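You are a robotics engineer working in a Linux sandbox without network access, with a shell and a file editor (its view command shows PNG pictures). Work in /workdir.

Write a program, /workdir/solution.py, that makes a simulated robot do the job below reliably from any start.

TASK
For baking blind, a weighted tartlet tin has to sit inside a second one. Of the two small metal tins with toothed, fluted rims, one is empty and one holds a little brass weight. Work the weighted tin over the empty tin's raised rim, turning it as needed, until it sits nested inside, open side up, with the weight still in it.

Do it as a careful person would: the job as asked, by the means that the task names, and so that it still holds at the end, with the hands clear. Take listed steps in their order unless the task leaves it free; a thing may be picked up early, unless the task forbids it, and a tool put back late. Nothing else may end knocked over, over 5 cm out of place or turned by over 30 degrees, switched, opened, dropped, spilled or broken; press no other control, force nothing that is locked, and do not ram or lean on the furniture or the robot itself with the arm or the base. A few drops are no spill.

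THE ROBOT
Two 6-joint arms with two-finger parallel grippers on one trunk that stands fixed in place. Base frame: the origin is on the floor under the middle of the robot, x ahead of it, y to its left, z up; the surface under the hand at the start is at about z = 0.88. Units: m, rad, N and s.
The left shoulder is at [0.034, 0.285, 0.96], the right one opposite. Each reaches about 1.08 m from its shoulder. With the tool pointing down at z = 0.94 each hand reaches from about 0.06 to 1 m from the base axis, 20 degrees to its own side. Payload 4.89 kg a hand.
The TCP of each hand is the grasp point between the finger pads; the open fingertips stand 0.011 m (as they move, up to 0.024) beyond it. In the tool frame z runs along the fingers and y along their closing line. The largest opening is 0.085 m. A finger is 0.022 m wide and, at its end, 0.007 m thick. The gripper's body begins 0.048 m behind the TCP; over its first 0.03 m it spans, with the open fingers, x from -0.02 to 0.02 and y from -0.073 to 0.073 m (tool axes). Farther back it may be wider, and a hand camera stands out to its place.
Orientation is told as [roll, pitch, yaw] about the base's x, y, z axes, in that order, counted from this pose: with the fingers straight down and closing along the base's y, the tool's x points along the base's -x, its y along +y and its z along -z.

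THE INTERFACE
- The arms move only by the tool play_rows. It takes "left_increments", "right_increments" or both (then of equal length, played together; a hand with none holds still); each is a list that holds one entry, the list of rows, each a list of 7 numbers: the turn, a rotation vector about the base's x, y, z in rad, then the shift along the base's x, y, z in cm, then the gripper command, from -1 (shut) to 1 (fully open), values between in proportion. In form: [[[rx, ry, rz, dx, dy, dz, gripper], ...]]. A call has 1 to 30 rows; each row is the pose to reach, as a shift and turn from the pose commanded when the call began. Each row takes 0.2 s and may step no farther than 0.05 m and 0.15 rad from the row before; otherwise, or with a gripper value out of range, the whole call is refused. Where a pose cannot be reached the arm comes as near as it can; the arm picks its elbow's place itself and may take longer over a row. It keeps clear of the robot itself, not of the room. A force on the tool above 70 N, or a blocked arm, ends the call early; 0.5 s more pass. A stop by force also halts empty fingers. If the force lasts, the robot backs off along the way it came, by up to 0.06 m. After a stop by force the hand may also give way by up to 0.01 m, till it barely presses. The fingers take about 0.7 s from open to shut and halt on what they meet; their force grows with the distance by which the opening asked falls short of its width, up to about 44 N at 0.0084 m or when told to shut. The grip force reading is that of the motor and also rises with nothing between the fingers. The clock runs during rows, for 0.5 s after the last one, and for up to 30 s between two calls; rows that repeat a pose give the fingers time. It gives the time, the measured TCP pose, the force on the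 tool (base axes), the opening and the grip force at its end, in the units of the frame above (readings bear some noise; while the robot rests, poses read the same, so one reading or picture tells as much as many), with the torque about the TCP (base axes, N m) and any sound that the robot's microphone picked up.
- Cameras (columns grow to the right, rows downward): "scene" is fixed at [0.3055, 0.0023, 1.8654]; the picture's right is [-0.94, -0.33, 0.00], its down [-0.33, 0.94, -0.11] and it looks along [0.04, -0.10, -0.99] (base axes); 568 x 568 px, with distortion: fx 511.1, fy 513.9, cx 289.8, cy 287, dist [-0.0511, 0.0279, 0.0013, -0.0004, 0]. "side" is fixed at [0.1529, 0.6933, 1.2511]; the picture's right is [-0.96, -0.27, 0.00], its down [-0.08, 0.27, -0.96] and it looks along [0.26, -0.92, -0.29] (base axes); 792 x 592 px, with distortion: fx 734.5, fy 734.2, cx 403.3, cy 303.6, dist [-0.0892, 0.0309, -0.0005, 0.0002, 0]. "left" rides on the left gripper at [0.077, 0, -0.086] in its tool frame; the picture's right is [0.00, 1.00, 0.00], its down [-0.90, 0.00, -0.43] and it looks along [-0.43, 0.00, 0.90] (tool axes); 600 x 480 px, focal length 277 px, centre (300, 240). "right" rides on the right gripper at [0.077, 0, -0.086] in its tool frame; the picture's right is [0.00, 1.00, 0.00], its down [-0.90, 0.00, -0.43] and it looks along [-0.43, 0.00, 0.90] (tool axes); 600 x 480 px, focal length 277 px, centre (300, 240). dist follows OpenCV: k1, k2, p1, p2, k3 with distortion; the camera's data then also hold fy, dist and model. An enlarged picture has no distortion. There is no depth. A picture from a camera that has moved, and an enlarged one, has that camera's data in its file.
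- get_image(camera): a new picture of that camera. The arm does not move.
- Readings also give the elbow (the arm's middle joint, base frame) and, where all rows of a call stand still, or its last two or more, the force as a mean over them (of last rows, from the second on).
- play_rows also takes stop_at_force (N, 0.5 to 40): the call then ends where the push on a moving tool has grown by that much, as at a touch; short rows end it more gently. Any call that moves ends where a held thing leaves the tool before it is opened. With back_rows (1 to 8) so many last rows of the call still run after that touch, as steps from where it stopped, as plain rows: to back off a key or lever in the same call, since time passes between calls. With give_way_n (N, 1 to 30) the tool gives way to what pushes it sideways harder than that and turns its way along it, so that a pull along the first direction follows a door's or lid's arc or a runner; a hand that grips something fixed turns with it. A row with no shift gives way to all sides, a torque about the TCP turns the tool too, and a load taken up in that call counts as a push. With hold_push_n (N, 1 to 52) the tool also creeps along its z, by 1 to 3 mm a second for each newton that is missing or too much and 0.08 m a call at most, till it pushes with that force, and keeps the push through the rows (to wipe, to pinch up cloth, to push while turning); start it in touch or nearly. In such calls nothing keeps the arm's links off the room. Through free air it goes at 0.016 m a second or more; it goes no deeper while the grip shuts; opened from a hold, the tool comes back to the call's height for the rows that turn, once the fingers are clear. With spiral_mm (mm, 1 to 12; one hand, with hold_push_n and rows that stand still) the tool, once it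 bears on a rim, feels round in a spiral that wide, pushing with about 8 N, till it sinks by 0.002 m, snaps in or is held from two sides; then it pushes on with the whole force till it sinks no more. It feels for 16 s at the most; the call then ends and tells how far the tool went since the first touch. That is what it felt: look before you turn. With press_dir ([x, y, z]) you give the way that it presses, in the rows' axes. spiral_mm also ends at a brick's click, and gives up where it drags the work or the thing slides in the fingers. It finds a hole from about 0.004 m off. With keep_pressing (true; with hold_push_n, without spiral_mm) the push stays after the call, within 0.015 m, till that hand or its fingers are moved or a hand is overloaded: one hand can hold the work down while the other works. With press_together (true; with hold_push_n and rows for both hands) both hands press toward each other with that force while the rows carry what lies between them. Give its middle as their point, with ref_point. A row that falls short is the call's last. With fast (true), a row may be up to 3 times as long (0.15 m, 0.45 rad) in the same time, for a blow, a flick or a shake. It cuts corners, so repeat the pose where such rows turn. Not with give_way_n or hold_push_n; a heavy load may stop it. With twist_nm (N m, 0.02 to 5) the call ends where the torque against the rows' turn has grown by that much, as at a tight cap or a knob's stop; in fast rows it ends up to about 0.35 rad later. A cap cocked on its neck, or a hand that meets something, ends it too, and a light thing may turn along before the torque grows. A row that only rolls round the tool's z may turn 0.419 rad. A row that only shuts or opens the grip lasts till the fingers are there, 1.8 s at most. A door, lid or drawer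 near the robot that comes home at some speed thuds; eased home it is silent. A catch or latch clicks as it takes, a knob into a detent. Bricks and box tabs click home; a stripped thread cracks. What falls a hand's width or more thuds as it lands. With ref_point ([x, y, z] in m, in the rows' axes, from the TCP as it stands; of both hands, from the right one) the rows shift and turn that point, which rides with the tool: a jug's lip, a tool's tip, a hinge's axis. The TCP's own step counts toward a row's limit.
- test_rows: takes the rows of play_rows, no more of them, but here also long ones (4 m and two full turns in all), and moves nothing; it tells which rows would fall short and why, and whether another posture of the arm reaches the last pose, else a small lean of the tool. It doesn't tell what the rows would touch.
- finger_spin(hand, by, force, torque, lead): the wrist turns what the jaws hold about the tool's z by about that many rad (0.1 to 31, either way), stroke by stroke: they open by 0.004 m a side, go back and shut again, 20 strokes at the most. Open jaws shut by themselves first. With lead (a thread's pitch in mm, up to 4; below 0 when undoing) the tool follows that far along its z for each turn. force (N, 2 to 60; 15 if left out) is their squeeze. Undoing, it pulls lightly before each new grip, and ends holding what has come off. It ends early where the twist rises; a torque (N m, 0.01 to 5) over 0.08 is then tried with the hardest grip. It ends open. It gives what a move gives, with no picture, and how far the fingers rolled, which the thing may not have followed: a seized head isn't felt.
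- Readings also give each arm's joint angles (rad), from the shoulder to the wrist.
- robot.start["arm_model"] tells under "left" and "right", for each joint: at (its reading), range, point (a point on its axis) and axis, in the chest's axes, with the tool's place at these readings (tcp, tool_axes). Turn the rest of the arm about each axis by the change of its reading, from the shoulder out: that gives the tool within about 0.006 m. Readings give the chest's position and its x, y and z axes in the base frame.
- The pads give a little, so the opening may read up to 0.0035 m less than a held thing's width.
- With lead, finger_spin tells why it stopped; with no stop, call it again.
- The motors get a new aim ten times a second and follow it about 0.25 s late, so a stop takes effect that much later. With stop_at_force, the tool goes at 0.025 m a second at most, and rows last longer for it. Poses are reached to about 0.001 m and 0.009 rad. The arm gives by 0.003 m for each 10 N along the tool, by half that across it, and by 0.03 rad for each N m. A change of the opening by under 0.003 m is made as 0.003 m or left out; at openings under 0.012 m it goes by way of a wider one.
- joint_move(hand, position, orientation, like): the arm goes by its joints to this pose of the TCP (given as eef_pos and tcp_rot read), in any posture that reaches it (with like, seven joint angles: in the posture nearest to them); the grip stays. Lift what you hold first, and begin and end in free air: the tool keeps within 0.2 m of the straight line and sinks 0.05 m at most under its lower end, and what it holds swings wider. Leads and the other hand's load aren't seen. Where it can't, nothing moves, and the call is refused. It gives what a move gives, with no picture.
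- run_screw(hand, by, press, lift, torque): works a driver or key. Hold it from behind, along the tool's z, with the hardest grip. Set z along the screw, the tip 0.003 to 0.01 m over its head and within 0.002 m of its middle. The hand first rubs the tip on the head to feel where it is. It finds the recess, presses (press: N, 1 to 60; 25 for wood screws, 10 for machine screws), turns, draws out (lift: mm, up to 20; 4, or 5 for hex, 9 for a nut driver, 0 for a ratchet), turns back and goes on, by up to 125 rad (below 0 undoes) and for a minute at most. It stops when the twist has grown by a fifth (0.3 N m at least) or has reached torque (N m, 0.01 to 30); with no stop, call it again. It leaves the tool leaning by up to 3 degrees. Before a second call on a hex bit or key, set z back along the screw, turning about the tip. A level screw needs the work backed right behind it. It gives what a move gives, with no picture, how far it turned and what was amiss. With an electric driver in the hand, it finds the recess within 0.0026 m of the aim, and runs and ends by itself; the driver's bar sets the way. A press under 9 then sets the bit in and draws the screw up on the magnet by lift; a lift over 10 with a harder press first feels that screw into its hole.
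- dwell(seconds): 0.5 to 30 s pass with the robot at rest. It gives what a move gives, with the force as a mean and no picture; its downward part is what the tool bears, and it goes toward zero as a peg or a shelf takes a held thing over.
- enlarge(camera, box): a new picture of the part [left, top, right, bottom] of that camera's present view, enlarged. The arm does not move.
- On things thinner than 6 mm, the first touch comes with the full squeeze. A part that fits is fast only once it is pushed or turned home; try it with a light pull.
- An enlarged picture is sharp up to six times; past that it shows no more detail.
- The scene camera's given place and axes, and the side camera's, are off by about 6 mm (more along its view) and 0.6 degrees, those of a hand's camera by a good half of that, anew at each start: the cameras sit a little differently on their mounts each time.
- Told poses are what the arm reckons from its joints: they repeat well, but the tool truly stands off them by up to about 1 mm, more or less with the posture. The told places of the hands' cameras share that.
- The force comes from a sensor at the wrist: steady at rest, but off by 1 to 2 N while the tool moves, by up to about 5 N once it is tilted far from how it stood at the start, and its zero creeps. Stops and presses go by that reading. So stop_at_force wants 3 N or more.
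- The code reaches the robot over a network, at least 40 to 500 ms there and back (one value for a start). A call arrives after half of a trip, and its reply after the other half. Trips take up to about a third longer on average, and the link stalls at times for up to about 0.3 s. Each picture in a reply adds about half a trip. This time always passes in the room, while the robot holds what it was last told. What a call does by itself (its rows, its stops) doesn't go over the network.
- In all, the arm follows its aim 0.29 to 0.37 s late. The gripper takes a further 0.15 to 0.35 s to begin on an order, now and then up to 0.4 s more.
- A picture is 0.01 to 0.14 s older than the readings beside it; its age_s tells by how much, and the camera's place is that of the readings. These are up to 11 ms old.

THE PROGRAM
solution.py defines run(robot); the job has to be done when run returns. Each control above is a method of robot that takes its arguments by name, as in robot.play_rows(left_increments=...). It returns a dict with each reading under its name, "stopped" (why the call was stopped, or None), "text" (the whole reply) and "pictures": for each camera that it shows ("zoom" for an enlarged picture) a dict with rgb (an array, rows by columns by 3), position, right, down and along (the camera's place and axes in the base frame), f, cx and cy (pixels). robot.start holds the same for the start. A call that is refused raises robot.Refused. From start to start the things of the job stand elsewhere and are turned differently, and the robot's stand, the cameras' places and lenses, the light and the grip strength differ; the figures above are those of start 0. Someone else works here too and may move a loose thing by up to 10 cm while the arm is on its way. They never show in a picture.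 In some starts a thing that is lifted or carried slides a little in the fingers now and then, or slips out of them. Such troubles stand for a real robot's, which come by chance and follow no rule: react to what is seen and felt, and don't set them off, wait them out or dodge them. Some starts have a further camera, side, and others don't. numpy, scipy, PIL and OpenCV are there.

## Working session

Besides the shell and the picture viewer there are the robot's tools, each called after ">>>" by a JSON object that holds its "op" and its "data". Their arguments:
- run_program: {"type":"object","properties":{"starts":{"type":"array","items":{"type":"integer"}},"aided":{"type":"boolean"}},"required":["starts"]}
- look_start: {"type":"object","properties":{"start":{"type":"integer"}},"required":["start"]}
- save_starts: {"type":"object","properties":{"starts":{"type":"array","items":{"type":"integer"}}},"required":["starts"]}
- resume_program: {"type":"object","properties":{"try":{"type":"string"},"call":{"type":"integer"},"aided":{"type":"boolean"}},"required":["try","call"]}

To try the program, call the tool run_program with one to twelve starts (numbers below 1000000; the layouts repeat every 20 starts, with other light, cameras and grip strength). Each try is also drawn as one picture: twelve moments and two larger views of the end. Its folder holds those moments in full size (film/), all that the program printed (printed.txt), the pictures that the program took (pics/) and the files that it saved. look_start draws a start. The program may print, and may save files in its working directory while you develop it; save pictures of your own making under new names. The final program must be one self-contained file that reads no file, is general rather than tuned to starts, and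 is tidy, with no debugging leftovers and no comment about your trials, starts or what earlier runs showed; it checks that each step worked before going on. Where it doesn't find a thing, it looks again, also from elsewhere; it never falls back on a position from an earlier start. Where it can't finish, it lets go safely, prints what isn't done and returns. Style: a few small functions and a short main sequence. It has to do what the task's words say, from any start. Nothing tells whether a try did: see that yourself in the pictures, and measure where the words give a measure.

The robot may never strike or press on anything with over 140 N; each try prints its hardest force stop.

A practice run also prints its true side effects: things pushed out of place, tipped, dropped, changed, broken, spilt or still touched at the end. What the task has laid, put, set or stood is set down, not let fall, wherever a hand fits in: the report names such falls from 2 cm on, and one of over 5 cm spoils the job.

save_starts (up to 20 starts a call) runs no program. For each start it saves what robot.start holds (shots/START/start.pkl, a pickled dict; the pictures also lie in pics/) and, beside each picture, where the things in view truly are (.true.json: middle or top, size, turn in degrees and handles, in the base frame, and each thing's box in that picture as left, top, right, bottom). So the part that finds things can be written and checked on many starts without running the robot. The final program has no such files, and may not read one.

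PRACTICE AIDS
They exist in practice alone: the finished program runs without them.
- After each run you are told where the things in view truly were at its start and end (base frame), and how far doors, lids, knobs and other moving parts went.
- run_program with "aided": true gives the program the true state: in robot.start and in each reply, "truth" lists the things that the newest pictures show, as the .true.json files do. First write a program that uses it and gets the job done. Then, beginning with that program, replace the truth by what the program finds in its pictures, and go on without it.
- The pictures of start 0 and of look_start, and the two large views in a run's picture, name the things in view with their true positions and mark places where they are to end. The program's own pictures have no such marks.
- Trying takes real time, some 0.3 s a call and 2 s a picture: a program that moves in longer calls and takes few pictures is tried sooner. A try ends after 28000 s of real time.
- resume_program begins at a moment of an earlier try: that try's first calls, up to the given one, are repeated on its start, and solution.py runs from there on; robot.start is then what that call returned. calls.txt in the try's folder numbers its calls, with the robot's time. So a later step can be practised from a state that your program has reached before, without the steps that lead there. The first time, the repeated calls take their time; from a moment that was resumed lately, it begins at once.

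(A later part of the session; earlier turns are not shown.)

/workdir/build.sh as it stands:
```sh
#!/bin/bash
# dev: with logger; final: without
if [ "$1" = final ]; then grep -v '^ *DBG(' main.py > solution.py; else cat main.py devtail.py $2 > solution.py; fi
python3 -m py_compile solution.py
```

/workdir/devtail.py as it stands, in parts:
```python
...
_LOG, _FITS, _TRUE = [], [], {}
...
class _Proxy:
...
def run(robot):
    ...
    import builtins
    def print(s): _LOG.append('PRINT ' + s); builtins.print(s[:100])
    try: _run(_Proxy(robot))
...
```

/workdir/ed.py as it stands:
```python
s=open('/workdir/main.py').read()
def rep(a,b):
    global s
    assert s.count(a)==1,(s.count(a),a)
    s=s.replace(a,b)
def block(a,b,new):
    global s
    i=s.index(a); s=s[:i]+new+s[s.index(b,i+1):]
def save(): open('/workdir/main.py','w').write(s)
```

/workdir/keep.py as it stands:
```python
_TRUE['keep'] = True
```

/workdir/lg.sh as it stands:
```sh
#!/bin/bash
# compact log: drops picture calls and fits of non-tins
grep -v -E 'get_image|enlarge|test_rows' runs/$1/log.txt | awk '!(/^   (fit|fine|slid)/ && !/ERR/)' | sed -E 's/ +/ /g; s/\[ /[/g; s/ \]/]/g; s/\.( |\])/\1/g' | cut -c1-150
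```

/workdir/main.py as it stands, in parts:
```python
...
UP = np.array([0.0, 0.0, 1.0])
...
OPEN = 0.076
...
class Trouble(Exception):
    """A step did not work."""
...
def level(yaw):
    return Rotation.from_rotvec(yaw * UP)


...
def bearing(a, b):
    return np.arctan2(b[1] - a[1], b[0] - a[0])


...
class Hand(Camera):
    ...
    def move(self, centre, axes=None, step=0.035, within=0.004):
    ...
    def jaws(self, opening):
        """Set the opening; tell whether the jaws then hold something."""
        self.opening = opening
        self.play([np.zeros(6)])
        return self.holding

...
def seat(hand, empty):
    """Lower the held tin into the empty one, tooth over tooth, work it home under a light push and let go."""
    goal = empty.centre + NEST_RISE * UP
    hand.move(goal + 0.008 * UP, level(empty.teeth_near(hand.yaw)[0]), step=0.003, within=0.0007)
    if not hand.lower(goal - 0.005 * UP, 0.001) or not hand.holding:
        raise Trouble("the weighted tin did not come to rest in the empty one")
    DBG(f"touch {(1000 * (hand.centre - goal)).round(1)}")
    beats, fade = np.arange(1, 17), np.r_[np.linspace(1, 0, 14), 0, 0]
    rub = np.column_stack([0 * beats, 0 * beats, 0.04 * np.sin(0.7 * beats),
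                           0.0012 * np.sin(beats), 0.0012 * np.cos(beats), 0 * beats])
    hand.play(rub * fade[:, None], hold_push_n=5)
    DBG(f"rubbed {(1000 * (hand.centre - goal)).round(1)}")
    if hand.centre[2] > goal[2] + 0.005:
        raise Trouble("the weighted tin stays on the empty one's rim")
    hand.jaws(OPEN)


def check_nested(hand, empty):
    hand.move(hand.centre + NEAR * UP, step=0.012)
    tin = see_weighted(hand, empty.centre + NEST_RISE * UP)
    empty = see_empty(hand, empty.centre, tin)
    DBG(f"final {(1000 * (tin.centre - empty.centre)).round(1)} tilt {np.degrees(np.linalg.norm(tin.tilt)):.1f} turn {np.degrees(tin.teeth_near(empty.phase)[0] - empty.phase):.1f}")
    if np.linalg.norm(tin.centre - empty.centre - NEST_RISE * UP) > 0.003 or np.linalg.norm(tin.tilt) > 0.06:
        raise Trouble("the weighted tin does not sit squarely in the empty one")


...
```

```bash
cd /workdir && for s in 21 25 41 57; do ./lg.sh 014_start$s | grep -E 'calib|hand (l|r)|touch|rubbed|final|left the' | sed -E 's/misfit ([0-9.]+) .* ERR/mf \1 ERR/' | tr '\n' ';'; echo; done; ./lg.sh 014_start57 | grep -B22 -m1 'final' | grep -v ' fit ' | cut -c1-110
```

```text
 hand right lean 20 heading 24 short 0; calib [-3.7 1.2 2.4] mf 0.4 ERR [-0.2 0.1 0.2] tt0; touch [0 0.1 -0.6]; rubbed [1.4 0.9 -0.7]; final [0.1 0.1 10.8] tilt 1.3 turn 0.4;
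 hand right lean 0 heading 0 short 0; calib [-1.1 1.9 -1.5] mf 0.6 ERR [0.3 -0.1 0.5] tt0; touch [-0.6 -0.2 -0.6]; rubbed [0.4 -0.1 -0.4]; final [-0.8 -0.1 10.8] tilt 0.9 turn 0.0;
 hand right lean 25 heading 24 short 0; calib [1.2 -2.3 -8.2] mf 0.4 ERR [-0.6 0.4 0.2] tt0; touch [0.3 0.1 -0.4]; rubbed [1.6 0.8 -0.5]; final [-0.1 -0.2 11] tilt 1.0 turn -0.8;
 hand right lean 15 heading 19 short 0; calib [1.7 -2.3 -4.6] mf 0.4 ERR [0.3 -0.5 -0.2] tt0; touch [0.1 -0.3 -1]; rubbed [0.9 0.6 -0.9]; final [0 0.2 10.1] tilt 3.5 turn 0.1; hand right lean 25 heading -14 short 0; touch [0.1 0.2 -0.3]; rubbed [1.4 -0.1 -0.2]; final [0.5 -0.1 10.9] tilt 0.1 turn 0.5;
 fine [942.2 -124.5 917.6] ph26.7 t[-0.1 0] ERR [1.2 -0.5 -1.2] tt0
 fine [943 -124.5 895] ph26.1 t[0 0] ERR [0 -0.5 -0.8] tt0
 slid [942.6 -124.7 895.5] ph26.1 t[0 0] ERR [-0.4 -0.7 -0.3] tt0
57 r t94.2 [0.9401, -0.1244, 0.9303] r[-0 -15 27] Fz-0.6 g0.0571/20.7 
 TRUE (941,-124,909 y146 t0) (943,-124,889 y-33 t0) (941,-123,913 y116 t0)
 miss [-0.5 0.3 0.1]
58 r t97.5 [0.9407, -0.125, 0.9212] r[-0 -15 27] Fz0.5 g0.0568/20.2 stop row 13 (right hand): the force on the
 TRUE (942,-124,900 y146 t3) (942,-125,889 y-33 t0) (942,-124,904 y116 t3)
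 touch [0.1 -0.3 -1]
59 r t101.5 [0.9414, -0.1241, 0.9213] r[-0 -15 27] Fz4.6 g0.0568/20.7 hold 
 TRUE (942,-123,900 y146 t3) (943,-124,889 y-34 t0) (942,-123,904 y116 t3)
 rubbed [0.9 0.6 -0.9]
60 r t103.6 [0.9413, -0.1241, 0.9213] r[-0 -15 26] Fz-0.2 g0.0756/0.0 
 TRUE (942,-123,900 y146 t3) (942,-124,889 y-34 t0) (942,-123,904 y116 t3)
61 r t105.1 [0.9412, -0.1241, 0.9543] r[-0 -15 26] Fz-0.4 g0.0756/0.0 
 fine [942.8 -124.2 905.6] ph26.0 t[3.4 0.4] ERR [0.7 -0.8 -1.2] tt3
 fine [942.4 -124.6 896] ph25.9 t[0 0] ERR [0.4 -0.6 0.2] tt0
 slid [942.8 -124.4 895.5] ph25.9 t[0 0] ERR [0.8 -0.4 -0.3] tt0
 final [0 0.2 10.1] tilt 3.5 turn 0.1
```

```bash
cd /workdir && python3 - <<'EOF'
from ed import *
rep("hold_push_n=5)","hold_push_n=5, press_dir=[0, 0, -1])")
rep("np.linalg.norm(tin.tilt) > 0.06","np.linalg.norm(tin.tilt) > 0.07")
save()
EOF
sed -i "s/builtins.print(s\[:100\])/(None if _TRUE.get('quiet') else builtins.print(s[:100]))/" devtail.py
cat > drop.py <<'EOF'
_TRUE['keep'] = _TRUE['quiet'] = True
ATTEMPTS = 14
_seat = seat
_OFFS = [8, 14, 22, 32, 42, 50, 58]
def seat(hand, empty):
    if not _OFFS: return _seat(hand, empty)
    d = _OFFS.pop(0) / 1000
    hand.move(hand.centre + level(bearing(empty.centre, _TRUE['home'])).apply([d, 0, 0]), step=0.015)
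    hand.jaws(OPEN)
    hand.move(hand.centre + 0.02 * UP)
    raise Trouble(f"DROP {d}")
_align = align
def align(hand, empty, home):
    _TRUE['home'] = home
    return _align(hand, empty, home)
EOF
cat > sm.py <<'EOF'
import sys,re
for run in sys.argv[1:]:
    print('==',run); last=''; hand=''; n=0
    for l in open(f'/workdir/runs/{run}/log.txt'):
        l=l.strip()
        if l[:1].isdigit(): n=l.split()[0]
        if l.startswith('TRUE'): last=l[5:]
        if l.startswith('hand '): hand=re.sub(r'hand (.)\w+ lean (\S+) heading (\S+) short (\S+)',r'\1\2/\3/\4',l)
        if l.startswith('PRINT'): print(n,hand,l[6:].replace('Trouble: ','').replace('the ','')[:48],last); hand=''
EOF
./build.sh dev drop.py
```

```text
(no output)
```

>>> {"op": "run_program", "data": {"starts": [26,37,41], "aided": true}}

```text
start 26: the program ran to its end; ended at 1345 s after 834 calls; force stops 0; side effects: tart tin tipped; weight tipped; tart tin was pushed out of place; picture: runs/015_start26/film.png
truly, at the start (base frame, m): fluted tartlet tin middle [0.35, 0.1, 0.889], turned 120.0 degrees; fluted tartlet tin middle [0.281, -0.202, 0.889], turned 178.0 degrees; dial middle [0.57, -0.45, 0.928], turned to 0.0 degrees (shut 0.0, open 355.0); kitchen timer middle [0.57, -0.45, 0.897], turned -90.0 degrees; pudding basin middle [0.58, -0.19, 0.908], turned 90.0 degrees; rice jug middle [0.708, -0.43, 0.925], turned -180.0 degrees; apple middle [0.583, 0.094, 0.909], turned 91.0 degrees; twenty gram weight middle [0.35, 0.1, 0.893], turned 90.0 degrees; five hundred gram weight middle [0.75, -0.22, 0.906], turned -90.0 degrees; onion middle [0.586, -0.034, 0.91], turned 90.0 degrees; lettuce leaf middle [0.588, 0.29, 0.912], turned 145.0 degrees;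 two hundred gram weight middle [0.75, -0.158, 0.899], turned -90.0 degrees; lettuce leaf middle [0.608, 0.3, 0.905], turned 120.0 degrees; salad bowl middle [0.61, 0.3, 0.91], turned 90.0 degrees; lettuce leaf middle [0.61, 0.3, 0.893], turned 90.0 degrees; hundred gram weight middle [0.75, -0.096, 0.895], turned -90.0 degrees
truly, at the end (base frame, m): fluted tartlet tin middle [0.344, 0.101, 0.907], turned 115.0 degrees; fluted tartlet tin middle [0.353, 0.099, 0.889], turned 179.0 degrees; dial middle [0.57, -0.45, 0.928], turned to 0.0 degrees (shut 0.0, open 355.0); sponge middle [0.515, 0.47, 0.895]; kitchen timer middle [0.57, -0.45, 0.897], turned -90.0 degrees; lettuce leaf middle [0.588, 0.29, 0.912], turned 145.0 degrees; lettuce leaf middle [0.608, 0.3, 0.905], turned 120.0 degrees; salad bowl middle [0.61, 0.3, 0.91], turned 90.0 degrees; lettuce leaf middle [0.61, 0.3, 0.893], turned 90.0 degrees; rice jug middle [0.708, -0.43, 0.925], turned -180.0 degrees; nutcracker lever middle [0.62, -0.75, 1.122], turned to -95.0 degrees (shut -95.0, open 3.0); pudding basin middle [0.58, -0.19, 0.908], turned 90.0 degrees; twenty gram weight middle [0.364, 0.105, 0.896], turned 96.0 degrees; apple middle [0.583, 0.094, 0.909], turned 91.0 degrees
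truly, parts that move: dial turns from 0 (shut) to 355 (open) degrees: 0 at the start, 0 to 0 on the way, 0 at the end; churn crank turns from 0 (shut) to 360 (open) degrees: -0.1 at the start, -0.1 to -0.1 on the way, -0.1 at the end; salad spinner crank turns from 0 (shut) to 360 (open) degrees: 0 at the start, 0 to 0 on the way, 0 at the end; salad spinner lid turns from 0 (shut) to 100 (open) degrees: -0 at the start, -0 to -0 on the way, -0 at the end; left balance pan turns from -12 (shut) to 12 (open) degrees: -0 at the start, -0 to -0 on the way, -0 at the end; spinner basket turns from 0 (shut) to 360 (open) degrees: -0 at the start, -0 to -0 on the way, -0 at the end; balance beam turns from -9 (shut) to 9 (open) degrees: 0 at the start, 0 to 0 on the way, 0 at the end; right balance pan turns from -12 (shut) to 12 (open) degrees: -0 at the start, -0 to -0 on the way, -0 at the end

start 37: the program ran to its end; ended at 937 s after 799 calls; force stops 0; side effects: weight tipped; picture: runs/015_start37/film.png
truly, at the start (base frame, m): fluted tartlet tin middle [0.813, 0.106, 0.889], turned 165.0 degrees; fluted tartlet tin middle [0.943, -0.124, 0.889], turned -34.0 degrees
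truly, at the end (base frame, m): fluted tartlet tin middle [0.92, -0.088, 0.899], turned -170.0 degrees; fluted tartlet tin middle [0.943, -0.123, 0.889], turned -33.0 degrees; twenty gram weight middle [0.912, -0.071, 0.896], turned 128.0 degrees; pudding basin middle [1.181, 0.064, 0.908], turned 135.0 degrees; onion middle [1.075, 0.178, 0.91], turned 135.0 degrees; sponge middle [0.668, 0.484, 0.895]; apple middle [0.982, 0.266, 0.909], turned 136.0 degrees; butter churn middle [0.686, 0.658, 0.98], turned -45.0 degrees; dial middle [1.358, -0.127, 0.928], turned to 0.0 degrees (shut 0.0, open 355.0)
truly, parts that move: churn crank turns from 0 (shut) to 360 (open) degrees: -0.1 at the start, -0.1 to -0.1 on the way, -0.1 at the end; dial turns from 0 (shut) to 355 (open) degrees: 0 at the start, 0 to 0 on the way, 0 at the end

start 41: the program ran to its end; ended at 1603 s after 995 calls; force stops 0; side effects: tart tin was pushed out of place; picture: runs/015_start41/film.png
truly, at the start (base frame, m): fluted tartlet tin middle [0.884, 0.035, 0.889], turned 165.0 degrees; fluted tartlet tin middle [0.947, -0.033, 0.889], turned -149.0 degrees; sponge middle [0.739, 0.414, 0.895]
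truly, at the end (base frame, m): fluted tartlet tin middle [0.881, 0.036, 0.903], turned 142.0 degrees; fluted tartlet tin middle [0.884, 0.026, 0.889], turned 179.0 degrees; coffee mill crank middle [0.587, 0.714, 1.113], turned to -0.0 degrees (shut 0.0, open 360.0); churn crank middle [0.762, 0.58, 0.99], turned to -0.1 degrees (shut 0.0, open 360.0); sponge middle [0.739, 0.414, 0.895]; coffee mill drawer middle [0.528, 0.74, 0.92], slid to 0.0 (shut 0.0, open 0.078); coffee mill middle [0.546, 0.758, 0.985], turned -45.0 degrees; butter churn middle [0.757, 0.587, 0.98], turned -45.0 degrees
truly, parts that move: coffee mill crank turns from 0 (shut) to 360 (open) degrees: -0 at the start, -0 to -0 on the way, -0 at the end; churn crank turns from 0 (shut) to 360 (open) degrees: -0.1 at the start, -0.1 to -0.1 on the way, -0.1 at the end; coffee mill drawer slides from 0 (shut) to 78 (open) mm: 0 at the start, 0 to 0 on the way, 0 at the end
```

```bash
cd /workdir && python3 sm.py 015_start26 015_start37 015_start41
```

```text
== 015_start26
55 r0/0/0 DROP 0.008 (282,-198,900 y119 t18) (280,-201,889 y177 t0) (275,-210,900 y92 t18)
103 r0/-74/0 hand's camera does not show tin with weight in i (352,101,900 y118 t10) (352,99,889 y-179 t0) (348,89,901 y93 t10)
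141 r0/-12/0 DROP 0.014 (346,99,901 y124 t26) (353,100,889 y179 t0) (359,101,899 y78 t26)
179 r0/1/0 DROP 0.022 (344,101,907 y115 t56) (353,99,889 y179 t0) (364,105,896 y96 t90)
244  no camera shows both tin with weight in it and e (344,101,907 y115 t56) (353,99,889 y179 t0) (364,105,896 y96 t90)
310  no camera shows both tin with weight in it and e (344,101,907 y115 t56) (353,99,889 y179 t0) (364,105,896 y96 t90)
378  no camera shows both tin with weight in it and e (344,101,907 y115 t56) (353,99,889 y179 t0) (364,105,896 y96 t90)
443  no camera shows both tin with weight in it and e (344,101,907 y115 t56) (353,99,889 y179 t0) (364,105,896 y96 t90)
510  no camera shows both tin with weight in it and e (344,101,907 y115 t56) (353,99,889 y179 t0) (364,105,896 y96 t90)
575  no camera shows both tin with weight in it and e (344,101,907 y115 t56) (353,99,889 y179 t0) (364,105,896 y96 t90)
640  no camera shows both tin with weight in it and e (344,101,907 y115 t56) (353,99,889 y179 t0) (364,105,896 y96 t90)
709  no camera shows both tin with weight in it and e (344,101,907 y115 t56) (353,99,889 y179 t0) (364,105,896 y96 t90)
774  no camera shows both tin with weight in it and e (344,101,907 y115 t56) (353,99,889 y179 t0) (364,105,896 y96 t90)
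834  no camera shows both tin with weight in it and e (344,101,907 y115 t56) (353,99,889 y179 t0) (364,105,896 y96 t90)
834  Not done: weighted tin is not nested in empty on (344,101,907 y115 t56) (353,99,889 y179 t0) (364,105,896 y96 t90)
== 015_start37
67 r15/19/0 DROP 0.008 (937,-120,901 y144 t23) (942,-124,889 y-33 t0) (949,-128,899 y124 t23)
126 r30/-23/2 hand's camera does not show empty tin (937,-120,901 y144 t23) (942,-124,889 y-33 t0) (949,-128,899 y124 t23)
185 r30/-24/2 hand's camera does not show empty tin (937,-120,901 y144 t23) (942,-124,889 y-33 t0) (949,-128,899 y124 t23)
267 r20/-14/3 weighted tin hangs askew in jaws (805,108,889 y167 t0) (942,-123,889 y-33 t0) (812,108,893 y150 t0)
320 r15/19/0 DROP 0.014 (937,-119,901 y141 t26) (942,-123,889 y-33 t0) (947,-127,899 y136 t26)
368 r30/-27/2 hand's camera does not show empty tin (937,-119,901 y141 t26) (942,-123,889 y-33 t0) (947,-127,899 y136 t26)
431 r25/-25/2 hand's camera does not show tin with weight in i (805,110,889 y155 t0) (942,-123,889 y-33 t0) (813,106,893 y156 t0)
485 r15/19/0 DROP 0.022 (929,-104,907 y147 t0) (942,-123,889 y-33 t0) (937,-108,911 y147 t0)
602 r25/-18/4 DROP 0.032 (920,-88,899 y-170 t31) (943,-123,889 y-33 t0) (912,-71,896 y128 t59)
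696 r20/-14/4 right hand fell short (920,-88,899 y-170 t31) (943,-123,889 y-33 t0) (912,-71,896 y128 t59)
699  right hand fell short (920,-88,899 y-170 t31) (943,-123,889 y-33 t0) (912,-71,896 y128 t59)
702  right hand fell short (920,-88,899 y-170 t31) (943,-123,889 y-33 t0) (912,-71,896 y128 t59)
705  right hand fell short (920,-88,899 y-170 t31) (943,-123,889 y-33 t0) (912,-71,896 y128 t59)
799 r20/-15/4 right hand fell short (920,-88,899 y-170 t31) (943,-123,889 y-33 t0) (912,-71,896 y128 t59)
799  Not done: weighted tin is not nested in empty on (920,-88,899 y-170 t31) (943,-123,889 y-33 t0) (912,-71,896 y128 t59)
== 015_start41
69 r25/24/0 DROP 0.008 (943,-30,901 y150 t23) (947,-33,889 y-150 t0) (955,-37,899 y106 t23)
84  right hand fell short (943,-30,901 y150 t23) (947,-33,889 y-150 t0) (955,-37,899 y106 t23)
144 r30/8/1 hand's camera does not show tin with weight in i (883,25,900 y120 t14) (885,25,889 y-179 t0) (895,22,901 y84 t14)
220 l15/-34/0 DROP 0.014 (878,31,903 y151 t30) (884,24,889 y-177 t0) (884,21,900 y172 t30)
316 l15/-42/0 hand's camera does not show tin with weight in i (881,36,903 y142 t32) (884,26,889 y179 t0) (886,25,900 y162 t32)
390 l20/-66/0 hand's camera does not show empty tin (881,36,903 y142 t32) (884,26,889 y179 t0) (886,25,900 y162 t32)
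481 l15/-60/0 weighted tin does not stay in one place (881,36,903 y142 t32) (884,26,889 y179 t0) (886,25,900 y162 t32)
550 l20/-66/0 hand's camera does not show empty tin (881,36,903 y142 t32) (884,26,889 y179 t0) (886,25,900 y162 t32)
628 l25/-70/0 hand's camera does not show empty tin (881,36,903 y142 t32) (884,26,889 y179 t0) (886,25,900 y162 t32)
701 l25/-69/0 hand's camera does not show empty tin (881,36,903 y142 t32) (884,26,889 y179 t0) (886,25,900 y162 t32)
776 l20/-66/0 hand's camera does not show empty tin (881,36,903 y142 t32) (884,26,889 y179 t0) (886,25,900 y162 t32)
852 l20/-66/0 hand's camera does not show empty tin (881,36,903 y142 t32) (884,26,889 y179 t0) (886,25,900 y162 t32)
927 l25/-68/0 hand's camera does not show empty tin (881,36,903 y142 t32) (884,26,889 y179 t0) (886,25,900 y162 t32)
995 l20/-66/0 hand's camera does not show empty tin (881,36,903 y142 t32) (884,26,889 y179 t0) (886,25,900 y162 t32)
995  Not done: weighted tin is not nested in empty on (881,36,903 y142 t32) (884,26,889 y179 t0) (886,25,900 y162 t32)
```

```bash
cd /workdir && printf "_TRUE['keep'] = _TRUE['quiet'] = True\nATTEMPTS = 5\n" > keep.py && ./build.sh dev keep.py && cp main.py main_v2.py
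```

```text
(no output)
```

>>> {"op": "run_program", "data": {"starts": [77,97,117,137,157,177,197,217,61,81,101,121], "aided": true}}

```text
start 77: the program ran to its end; ended at 113 s after 70 calls; force stops 0; side effects: none; picture: runs/016_start77/film.png
truly, at the start (base frame, m): fluted tartlet tin middle [0.813, 0.106, 0.889], turned 165.0 degrees; fluted tartlet tin middle [0.943, -0.124, 0.889], turned -34.0 degrees; twenty gram weight middle [0.813, 0.106, 0.893], turned 135.0 degrees; sponge middle [0.668, 0.484, 0.895]
truly, at the end (base frame, m): fluted tartlet tin middle [0.942, -0.125, 0.9], turned 147.0 degrees; fluted tartlet tin middle [0.942, -0.124, 0.889], turned -34.0 degrees; sponge middle [0.668, 0.484, 0.895]; coffee mill crank middle [0.516, 0.785, 1.113], turned to -0.0 degrees (shut 0.0, open 360.0); churn crank middle [0.692, 0.651, 0.99], turned to -0.1 degrees (shut 0.0, open 360.0); butter churn middle [0.686, 0.658, 0.98], turned -45.0 degrees
truly, parts that move: coffee mill crank turns from 0 (shut) to 360 (open) degrees: -0 at the start, -0 to -0 on the way, -0 at the end; churn crank turns from 0 (shut) to 360 (open) degrees: -0.1 at the start, -0.1 to -0.1 on the way, -0.1 at the end; dial turns from 0 (shut) to 355 (open) degrees: 0 at the start, 0 to 0 on the way, 0 at the end

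start 97: the program ran to its end; ended at 115 s after 70 calls; force stops 0; side effects: none; picture: runs/016_start97/film.png
truly, at the start (base frame, m): fluted tartlet tin middle [0.813, 0.106, 0.889], turned 165.0 degrees; fluted tartlet tin middle [0.943, -0.124, 0.889], turned -34.0 degrees; sponge middle [0.668, 0.484, 0.895]; twenty gram weight middle [0.813, 0.106, 0.893], turned 135.0 degrees
truly, at the end (base frame, m): fluted tartlet tin middle [0.942, -0.124, 0.9], turned 147.0 degrees; fluted tartlet tin middle [0.942, -0.124, 0.889], turned -34.0 degrees; sponge middle [0.668, 0.484, 0.895]; coffee mill crank middle [0.516, 0.785, 1.113], turned to -0.0 degrees (shut 0.0, open 360.0); churn crank middle [0.692, 0.651, 0.99], turned to -0.1 degrees (shut 0.0, open 360.0); butter churn middle [0.686, 0.658, 0.98], turned -45.0 degrees
truly, parts that move: coffee mill crank turns from 0 (shut) to 360 (open) degrees: -0 at the start, -0 to -0 on the way, -0 at the end; churn crank turns from 0 (shut) to 360 (open) degrees: -0.1 at the start, -0.1 to -0.1 on the way, -0.1 at the end; dial turns from 0 (shut) to 355 (open) degrees: 0 at the start, 0 to 0 on the way, 0 at the end

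start 117: the program ran to its end; ended at 177 s after 115 calls; force stops 0; side effects: none; picture: runs/016_start117/film.png
truly, at the start (base frame, m): fluted tartlet tin middle [0.813, 0.106, 0.889], turned 165.0 degrees; fluted tartlet tin middle [0.943, -0.124, 0.889], turned -34.0 degrees; sponge middle [0.668, 0.484, 0.895]; lettuce leaf middle [0.848, 0.408, 0.912], turned -170.0 degrees; lettuce leaf middle [0.854, 0.429, 0.905], turned 165.0 degrees; salad bowl middle [0.856, 0.431, 0.91], turned 135.0 degrees; lettuce leaf middle [0.856, 0.431, 0.893], turned 135.0 degrees; twenty gram weight middle [0.813, 0.106, 0.893], turned 135.0 degrees; churn crank middle [0.692, 0.651, 0.99], turned to -0.1 degrees (shut 0.0, open 360.0); apple middle [0.982, 0.266, 0.909], turned 136.0 degrees; butter churn middle [0.686, 0.658, 0.98], turned -45.0 degrees
truly, at the end (base frame, m): fluted tartlet tin middle [0.942, -0.124, 0.9], turned 147.0 degrees; fluted tartlet tin middle [0.942, -0.124, 0.889], turned -33.0 degrees; sponge middle [0.668, 0.484, 0.895]; coffee mill crank middle [0.516, 0.785, 1.113], turned to -0.0 degrees (shut 0.0, open 360.0); churn crank middle [0.692, 0.651, 0.99], turned to -0.1 degrees (shut 0.0, open 360.0); butter churn middle [0.686, 0.658, 0.98], turned -45.0 degrees
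truly, parts that move: churn crank turns from 0 (shut) to 360 (open) degrees: -0.1 at the start, -0.1 to -0.1 on the way, -0.1 at the end; coffee mill crank turns from 0 (shut) to 360 (open) degrees: -0 at the start, -0 to -0 on the way, -0 at the end; dial turns from 0 (shut) to 355 (open) degrees: 0 at the start, 0 to 0 on the way, 0 at the end

start 137: the program ran to its end; ended at 128 s after 70 calls; force stops 0; side effects: none; picture: runs/016_start137/film.png
truly, at the start (base frame, m): fluted tartlet tin middle [0.813, 0.106, 0.889], turned 165.0 degrees; fluted tartlet tin middle [0.943, -0.124, 0.889], turned -34.0 degrees; twenty gram weight middle [0.813, 0.106, 0.893], turned 135.0 degrees; sponge middle [0.668, 0.484, 0.895]; lettuce leaf middle [0.848, 0.408, 0.912], turned -170.0 degrees; lettuce leaf middle [0.854, 0.429, 0.905], turned 165.0 degrees; salad bowl middle [0.856, 0.431, 0.91], turned 135.0 degrees; lettuce leaf middle [0.856, 0.431, 0.893], turned 135.0 degrees
truly, at the end (base frame, m): fluted tartlet tin middle [0.942, -0.124, 0.9], turned 147.0 degrees; fluted tartlet tin middle [0.942, -0.125, 0.889], turned -34.0 degrees; sponge middle [0.668, 0.484, 0.895]; coffee mill crank middle [0.516, 0.785, 1.113], turned to -0.0 degrees (shut 0.0, open 360.0); churn crank middle [0.692, 0.651, 0.99], turned to -0.1 degrees (shut 0.0, open 360.0); butter churn middle [0.686, 0.658, 0.98], turned -45.0 degrees
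truly, parts that move: coffee mill crank turns from 0 (shut) to 360 (open) degrees: -0 at the start, -0 to -0 on the way, -0 at the end; churn crank turns from 0 (shut) to 360 (open) degrees: -0.1 at the start, -0.1 to -0.1 on the way, -0.1 at the end; dial turns from 0 (shut) to 355 (open) degrees: 0 at the start, 0 to 0 on the way, 0 at the end

start 157: the program ran to its end; ended at 139 s after 72 calls; force stops 0; side effects: none; picture: runs/016_start157/film.png
truly, at the start (base frame, m): fluted tartlet tin middle [0.813, 0.106, 0.889], turned 165.0 degrees; fluted tartlet tin middle [0.943, -0.124, 0.889], turned -34.0 degrees; twenty gram weight middle [0.813, 0.106, 0.893], turned 135.0 degrees; sponge middle [0.668, 0.484, 0.895]
truly, at the end (base frame, m): fluted tartlet tin middle [0.943, -0.125, 0.9], turned 147.0 degrees; fluted tartlet tin middle [0.943, -0.125, 0.889], turned -34.0 degrees; sponge middle [0.668, 0.484, 0.895]; churn crank middle [0.692, 0.651, 0.99], turned to -0.1 degrees (shut 0.0, open 360.0); butter churn middle [0.686, 0.658, 0.98], turned -45.0 degrees
truly, parts that move: churn crank turns from 0 (shut) to 360 (open) degrees: -0.1 at the start, -0.1 to -0.1 on the way, -0.1 at the end; dial turns from 0 (shut) to 355 (open) degrees: 0 at the start, 0 to 0 on the way, 0 at the end

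start 177: the program ran to its end; ended at 100 s after 70 calls; force stops 0; side effects: none; picture: runs/016_start177/film.png
truly, at the start (base frame, m): fluted tartlet tin middle [0.813, 0.106, 0.889], turned 165.0 degrees; fluted tartlet tin middle [0.943, -0.124, 0.889], turned -34.0 degrees; sponge middle [0.668, 0.484, 0.895]; twenty gram weight middle [0.813, 0.106, 0.893], turned 135.0 degrees; lettuce leaf middle [0.848, 0.408, 0.912], turned -170.0 degrees; lettuce leaf middle [0.854, 0.429, 0.905], turned 165.0 degrees; salad bowl middle [0.856, 0.431, 0.91], turned 135.0 degrees; lettuce leaf middle [0.856, 0.431, 0.893], turned 135.0 degrees; churn crank middle [0.692, 0.651, 0.99], turned to -0.1 degrees (shut 0.0, open 360.0)
truly, at the end (base frame, m): fluted tartlet tin middle [0.813, 0.106, 0.889], turned 165.0 degrees; fluted tartlet tin middle [0.943, -0.124, 0.889], turned -34.0 degrees; twenty gram weight middle [0.813, 0.106, 0.893], turned 135.0 degrees; apple middle [0.982, 0.266, 0.909], turned 136.0 degrees; onion middle [1.075, 0.178, 0.91], turned 135.0 degrees; lettuce leaf middle [0.848, 0.408, 0.912], turned -170.0 degrees; lettuce leaf middle [0.854, 0.429, 0.905], turned 165.0 degrees; salad bowl middle [0.856, 0.431, 0.91], turned 135.0 degrees; lettuce leaf middle [0.856, 0.431, 0.893], turned 135.0 degrees; sponge middle [0.668, 0.484, 0.895]; churn crank middle [0.692, 0.651, 0.99], turned to -0.1 degrees (shut 0.0, open 360.0); pudding basin middle [1.181, 0.064, 0.908], turned 135.0 degrees; butter churn middle [0.686, 0.658, 0.98], turned -45.0 degrees; fifty gram weight middle [1.191, 0.294, 0.892], turned -45.0 degrees
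truly, parts that move: churn crank turns from 0 (shut) to 360 (open) degrees: -0.1 at the start, -0.1 to -0.1 on the way, -0.1 at the end

start 197: the program ran to its end; ended at 118 s after 72 calls; force stops 0; side effects: none; picture: runs/016_start197/film.png
truly, at the start (base frame, m): fluted tartlet tin middle [0.813, 0.106, 0.889], turned 165.0 degrees; fluted tartlet tin middle [0.943, -0.124, 0.889], turned -34.0 degrees; sponge middle [0.668, 0.484, 0.895]; lettuce leaf middle [0.848, 0.408, 0.912], turned -170.0 degrees; twenty gram weight middle [0.813, 0.106, 0.893], turned 135.0 degrees; lettuce leaf middle [0.854, 0.429, 0.905], turned 165.0 degrees; salad bowl middle [0.856, 0.431, 0.91], turned 135.0 degrees; lettuce leaf middle [0.856, 0.431, 0.893], turned 135.0 degrees; churn crank middle [0.692, 0.651, 0.99], turned to -0.1 degrees (shut 0.0, open 360.0); apple middle [0.982, 0.266, 0.909], turned 136.0 degrees; butter churn middle [0.686, 0.658, 0.98], turned -45.0 degrees
truly, at the end (base frame, m): fluted tartlet tin middle [0.942, -0.124, 0.9], turned 146.0 degrees; fluted tartlet tin middle [0.942, -0.124, 0.889], turned -33.0 degrees; sponge middle [0.668, 0.484, 0.895]; coffee mill crank middle [0.516, 0.785, 1.113], turned to -0.0 degrees (shut 0.0, open 360.0); churn crank middle [0.692, 0.651, 0.99], turned to -0.1 degrees (shut 0.0, open 360.0); butter churn middle [0.686, 0.658, 0.98], turned -45.0 degrees
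truly, parts that move: churn crank turns from 0 (shut) to 360 (open) degrees: -0.1 at the start, -0.1 to -0.1 on the way, -0.1 at the end; coffee mill crank turns from 0 (shut) to 360 (open) degrees: -0 at the start, -0 to -0 on the way, -0 at the end; dial turns from 0 (shut) to 355 (open) degrees: 0 at the start, 0 to 0 on the way, 0 at the end

start 217: the program ran to its end; ended at 115 s after 69 calls; force stops 0; side effects: none; picture: runs/016_start217/film.png
truly, at the start (base frame, m): fluted tartlet tin middle [0.813, 0.106, 0.889], turned 165.0 degrees; fluted tartlet tin middle [0.943, -0.124, 0.889], turned -34.0 degrees
truly, at the end (base frame, m): fluted tartlet tin middle [0.942, -0.124, 0.9], turned 147.0 degrees; fluted tartlet tin middle [0.942, -0.124, 0.889], turned -33.0 degrees; sponge middle [0.668, 0.484, 0.895]; churn crank middle [0.692, 0.651, 0.99], turned to -0.1 degrees (shut 0.0, open 360.0); butter churn middle [0.686, 0.658, 0.98], turned -45.0 degrees
truly, parts that move: churn crank turns from 0 (shut) to 360 (open) degrees: -0.1 at the start, -0.1 to -0.1 on the way, -0.1 at the end; dial turns from 0 (shut) to 355 (open) degrees: 0 at the start, 0 to 0 on the way, 0 at the end

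start 61: the program ran to its end; ended at 125 s after 71 calls; force stops 0; side effects: none; picture: runs/016_start61/film.png
truly, at the start (base frame, m): fluted tartlet tin middle [0.884, 0.035, 0.889], turned 165.0 degrees; fluted tartlet tin middle [0.947, -0.033, 0.889], turned -149.0 degrees; sponge middle [0.739, 0.414, 0.895]; churn crank middle [0.762, 0.58, 0.99], turned to -0.1 degrees (shut 0.0, open 360.0); lettuce leaf middle [0.919, 0.338, 0.912], turned -170.0 degrees; lettuce leaf middle [0.925, 0.359, 0.905], turned 165.0 degrees
truly, at the end (base frame, m): fluted tartlet tin middle [0.947, -0.034, 0.9], turned 152.0 degrees; fluted tartlet tin middle [0.947, -0.034, 0.889], turned -149.0 degrees; churn crank middle [0.762, 0.58, 0.99], turned to -0.1 degrees (shut 0.0, open 360.0); sponge middle [0.739, 0.414, 0.895]; coffee mill drawer middle [0.528, 0.74, 0.92], slid to 0.0 (shut 0.0, open 0.078); coffee mill middle [0.546, 0.758, 0.985], turned -45.0 degrees; butter churn middle [0.757, 0.587, 0.98], turned -45.0 degrees
truly, parts that move: churn crank turns from 0 (shut) to 360 (open) degrees: -0.1 at the start, -0.1 to -0.1 on the way, -0.1 at the end; coffee mill drawer slides from 0 (shut) to 78 (open) mm: 0 at the start, 0 to 0 on the way, 0 at the end

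start 81: the program ran to its end; ended at 128 s after 71 calls; force stops 0; side effects: none; picture: runs/016_start81/film.png
truly, at the start (base frame, m): fluted tartlet tin middle [0.884, 0.035, 0.889], turned 165.0 degrees; fluted tartlet tin middle [0.947, -0.033, 0.889], turned -149.0 degrees; sponge middle [0.739, 0.414, 0.895]
truly, at the end (base frame, m): fluted tartlet tin middle [0.947, -0.033, 0.9], turned 151.0 degrees; fluted tartlet tin middle [0.947, -0.033, 0.889], turned -148.0 degrees; coffee mill crank middle [0.587, 0.714, 1.113], turned to -0.0 degrees (shut 0.0, open 360.0); churn crank middle [0.762, 0.58, 0.99], turned to -0.1 degrees (shut 0.0, open 360.0); sponge middle [0.739, 0.414, 0.895]; coffee mill drawer middle [0.528, 0.74, 0.92], slid to 0.0 (shut 0.0, open 0.078); coffee mill middle [0.546, 0.758, 0.985], turned -45.0 degrees; butter churn middle [0.757, 0.587, 0.98], turned -45.0 degrees
truly, parts that move: coffee mill crank turns from 0 (shut) to 360 (open) degrees: -0 at the start, -0 to -0 on the way, -0 at the end; churn crank turns from 0 (shut) to 360 (open) degrees: -0.1 at the start, -0.1 to -0.1 on the way, -0.1 at the end; coffee mill drawer slides from 0 (shut) to 78 (open) mm: 0 at the start, 0 to 0 on the way, 0 at the end

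start 101: the program ran to its end; ended at 117 s after 74 calls; force stops 0; side effects: none; picture: runs/016_start101/film.png
truly, at the start (base frame, m): fluted tartlet tin middle [0.884, 0.035, 0.889], turned 165.0 degrees; fluted tartlet tin middle [0.947, -0.033, 0.889], turned -149.0 degrees; sponge middle [0.739, 0.414, 0.895]; churn crank middle [0.762, 0.58, 0.99], turned to -0.1 degrees (shut 0.0, open 360.0); lettuce leaf middle [0.919, 0.338, 0.912], turned -170.0 degrees; butter churn middle [0.757, 0.587, 0.98], turned -45.0 degrees; lettuce leaf middle [0.925, 0.359, 0.905], turned 165.0 degrees; salad bowl middle [0.926, 0.361, 0.91], turned 135.0 degrees; lettuce leaf middle [0.926, 0.361, 0.893], turned 135.0 degrees; coffee mill crank middle [0.587, 0.714, 1.113], turned to -0.0 degrees (shut 0.0, open 360.0)
truly, at the end (base frame, m): fluted tartlet tin middle [0.946, -0.034, 0.9], turned 152.0 degrees; fluted tartlet tin middle [0.946, -0.034, 0.889], turned -148.0 degrees; coffee mill crank middle [0.587, 0.714, 1.113], turned to -0.0 degrees (shut 0.0, open 360.0); churn crank middle [0.762, 0.58, 0.99], turned to -0.1 degrees (shut 0.0, open 360.0); sponge middle [0.739, 0.414, 0.895]; coffee mill drawer middle [0.528, 0.74, 0.92], slid to 0.0 (shut 0.0, open 0.078); coffee mill middle [0.546, 0.758, 0.985], turned -45.0 degrees; butter churn middle [0.757, 0.587, 0.98], turned -45.0 degrees
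truly, parts that move: churn crank turns from 0 (shut) to 360 (open) degrees: -0.1 at the start, -0.1 to -0.1 on the way, -0.1 at the end; coffee mill crank turns from 0 (shut) to 360 (open) degrees: -0 at the start, -0 to -0 on the way, -0 at the end; coffee mill drawer slides from 0 (shut) to 78 (open) mm: 0 at the start, 0 to 0 on the way, 0 at the end

start 121: the program ran to its end; ended at 121 s after 75 calls; force stops 0; side effects: none; picture: runs/016_start121/film.png
truly, at the start (base frame, m): fluted tartlet tin middle [0.884, 0.035, 0.889], turned 165.0 degrees; fluted tartlet tin middle [0.947, -0.033, 0.889], turned -149.0 degrees; sponge middle [0.739, 0.414, 0.895]
truly, at the end (base frame, m): fluted tartlet tin middle [0.944, -0.035, 0.9], turned 152.0 degrees; fluted tartlet tin middle [0.944, -0.035, 0.889], turned -148.0 degrees; churn crank middle [0.762, 0.58, 0.99], turned to -0.1 degrees (shut 0.0, open 360.0); sponge middle [0.739, 0.414, 0.895]; coffee mill middle [0.546, 0.758, 0.985], turned -45.0 degrees; butter churn middle [0.757, 0.587, 0.98], turned -45.0 degrees
truly, parts that move: churn crank turns from 0 (shut) to 360 (open) degrees: -0.1 at the start, -0.1 to -0.1 on the way, -0.1 at the end
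```

```bash
cd /workdir && python3 sm.py $(ls runs | grep ^016) | cut -c1-150
```

```text
== 016_start101
74 r25/22/0 Done: weighted tin sits nested in empty one. (946,-34,900 y152 t1) (946,-34,889 y-148 t0) (946,-34,904 y122 t1)
== 016_start117
54 r15/18/0 stopped in row 7 (right hand): held thing left t (861,28,889 y154 t0) (943,-124,889 y-34 t0) (869,20,893 y125 t0)
115 r15/18/0 Done: weighted tin sits nested in empty one. (942,-124,900 y147 t0) (942,-124,889 y-33 t0) (948,-133,904 y118 t0)
== 016_start121
75 r25/23/0 Done: weighted tin sits nested in empty one. (944,-35,900 y152 t1) (944,-35,889 y-148 t0) (944,-36,904 y122 t1)
== 016_start137
70 r15/19/0 Done: weighted tin sits nested in empty one. (942,-124,900 y147 t1) (942,-125,889 y-34 t0) (942,-125,904 y117 t1)
== 016_start157
72 r15/19/0 Done: weighted tin sits nested in empty one. (943,-125,900 y147 t1) (943,-125,889 y-34 t0) (943,-126,904 y117 t1)
== 016_start177
31 r15/18/0 right hand fell short (813,106,889 y165 t0) (943,-124,889 y-34 t0) (813,106,893 y135 t0)
34  right hand fell short (813,106,889 y165 t0) (943,-124,889 y-34 t0) (813,106,893 y135 t0)
37  right hand fell short (813,106,889 y165 t0) (943,-124,889 y-34 t0) (813,106,893 y135 t0)
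40  right hand fell short (813,106,889 y165 t0) (943,-124,889 y-34 t0) (813,106,893 y135 t0)
70 r15/18/0 right hand fell short (813,106,889 y165 t0) (943,-124,889 y-34 t0) (813,106,893 y135 t0)
70  Not done: weighted tin is not nested in empty on (813,106,889 y165 t0) (943,-124,889 y-34 t0) (813,106,893 y135 t0)
== 016_start197
72 r15/18/0 Done: weighted tin sits nested in empty one. (942,-124,900 y146 t1) (942,-124,889 y-33 t0) (942,-124,904 y117 t1)
== 016_start217
69 r15/19/0 Done: weighted tin sits nested in empty one. (942,-124,900 y147 t1) (942,-124,889 y-33 t0) (942,-124,904 y117 t1)
== 016_start61
71 r20/24/0 Done: weighted tin sits nested in empty one. (947,-34,900 y152 t0) (947,-34,889 y-149 t0) (947,-34,904 y122 t0)
== 016_start77
70 r15/19/0 Done: weighted tin sits nested in empty one. (942,-125,900 y147 t1) (942,-124,889 y-34 t0) (942,-124,904 y117 t1)
== 016_start81
71 r20/25/0 Done: weighted tin sits nested in empty one. (947,-33,900 y151 t0) (947,-33,889 y-148 t0) (947,-33,904 y121 t0)
== 016_start97
70 r15/19/0 Done: weighted tin sits nested in empty one. (942,-124,900 y147 t1) (942,-124,889 y-34 t0) (942,-124,904 y117 t1)
```

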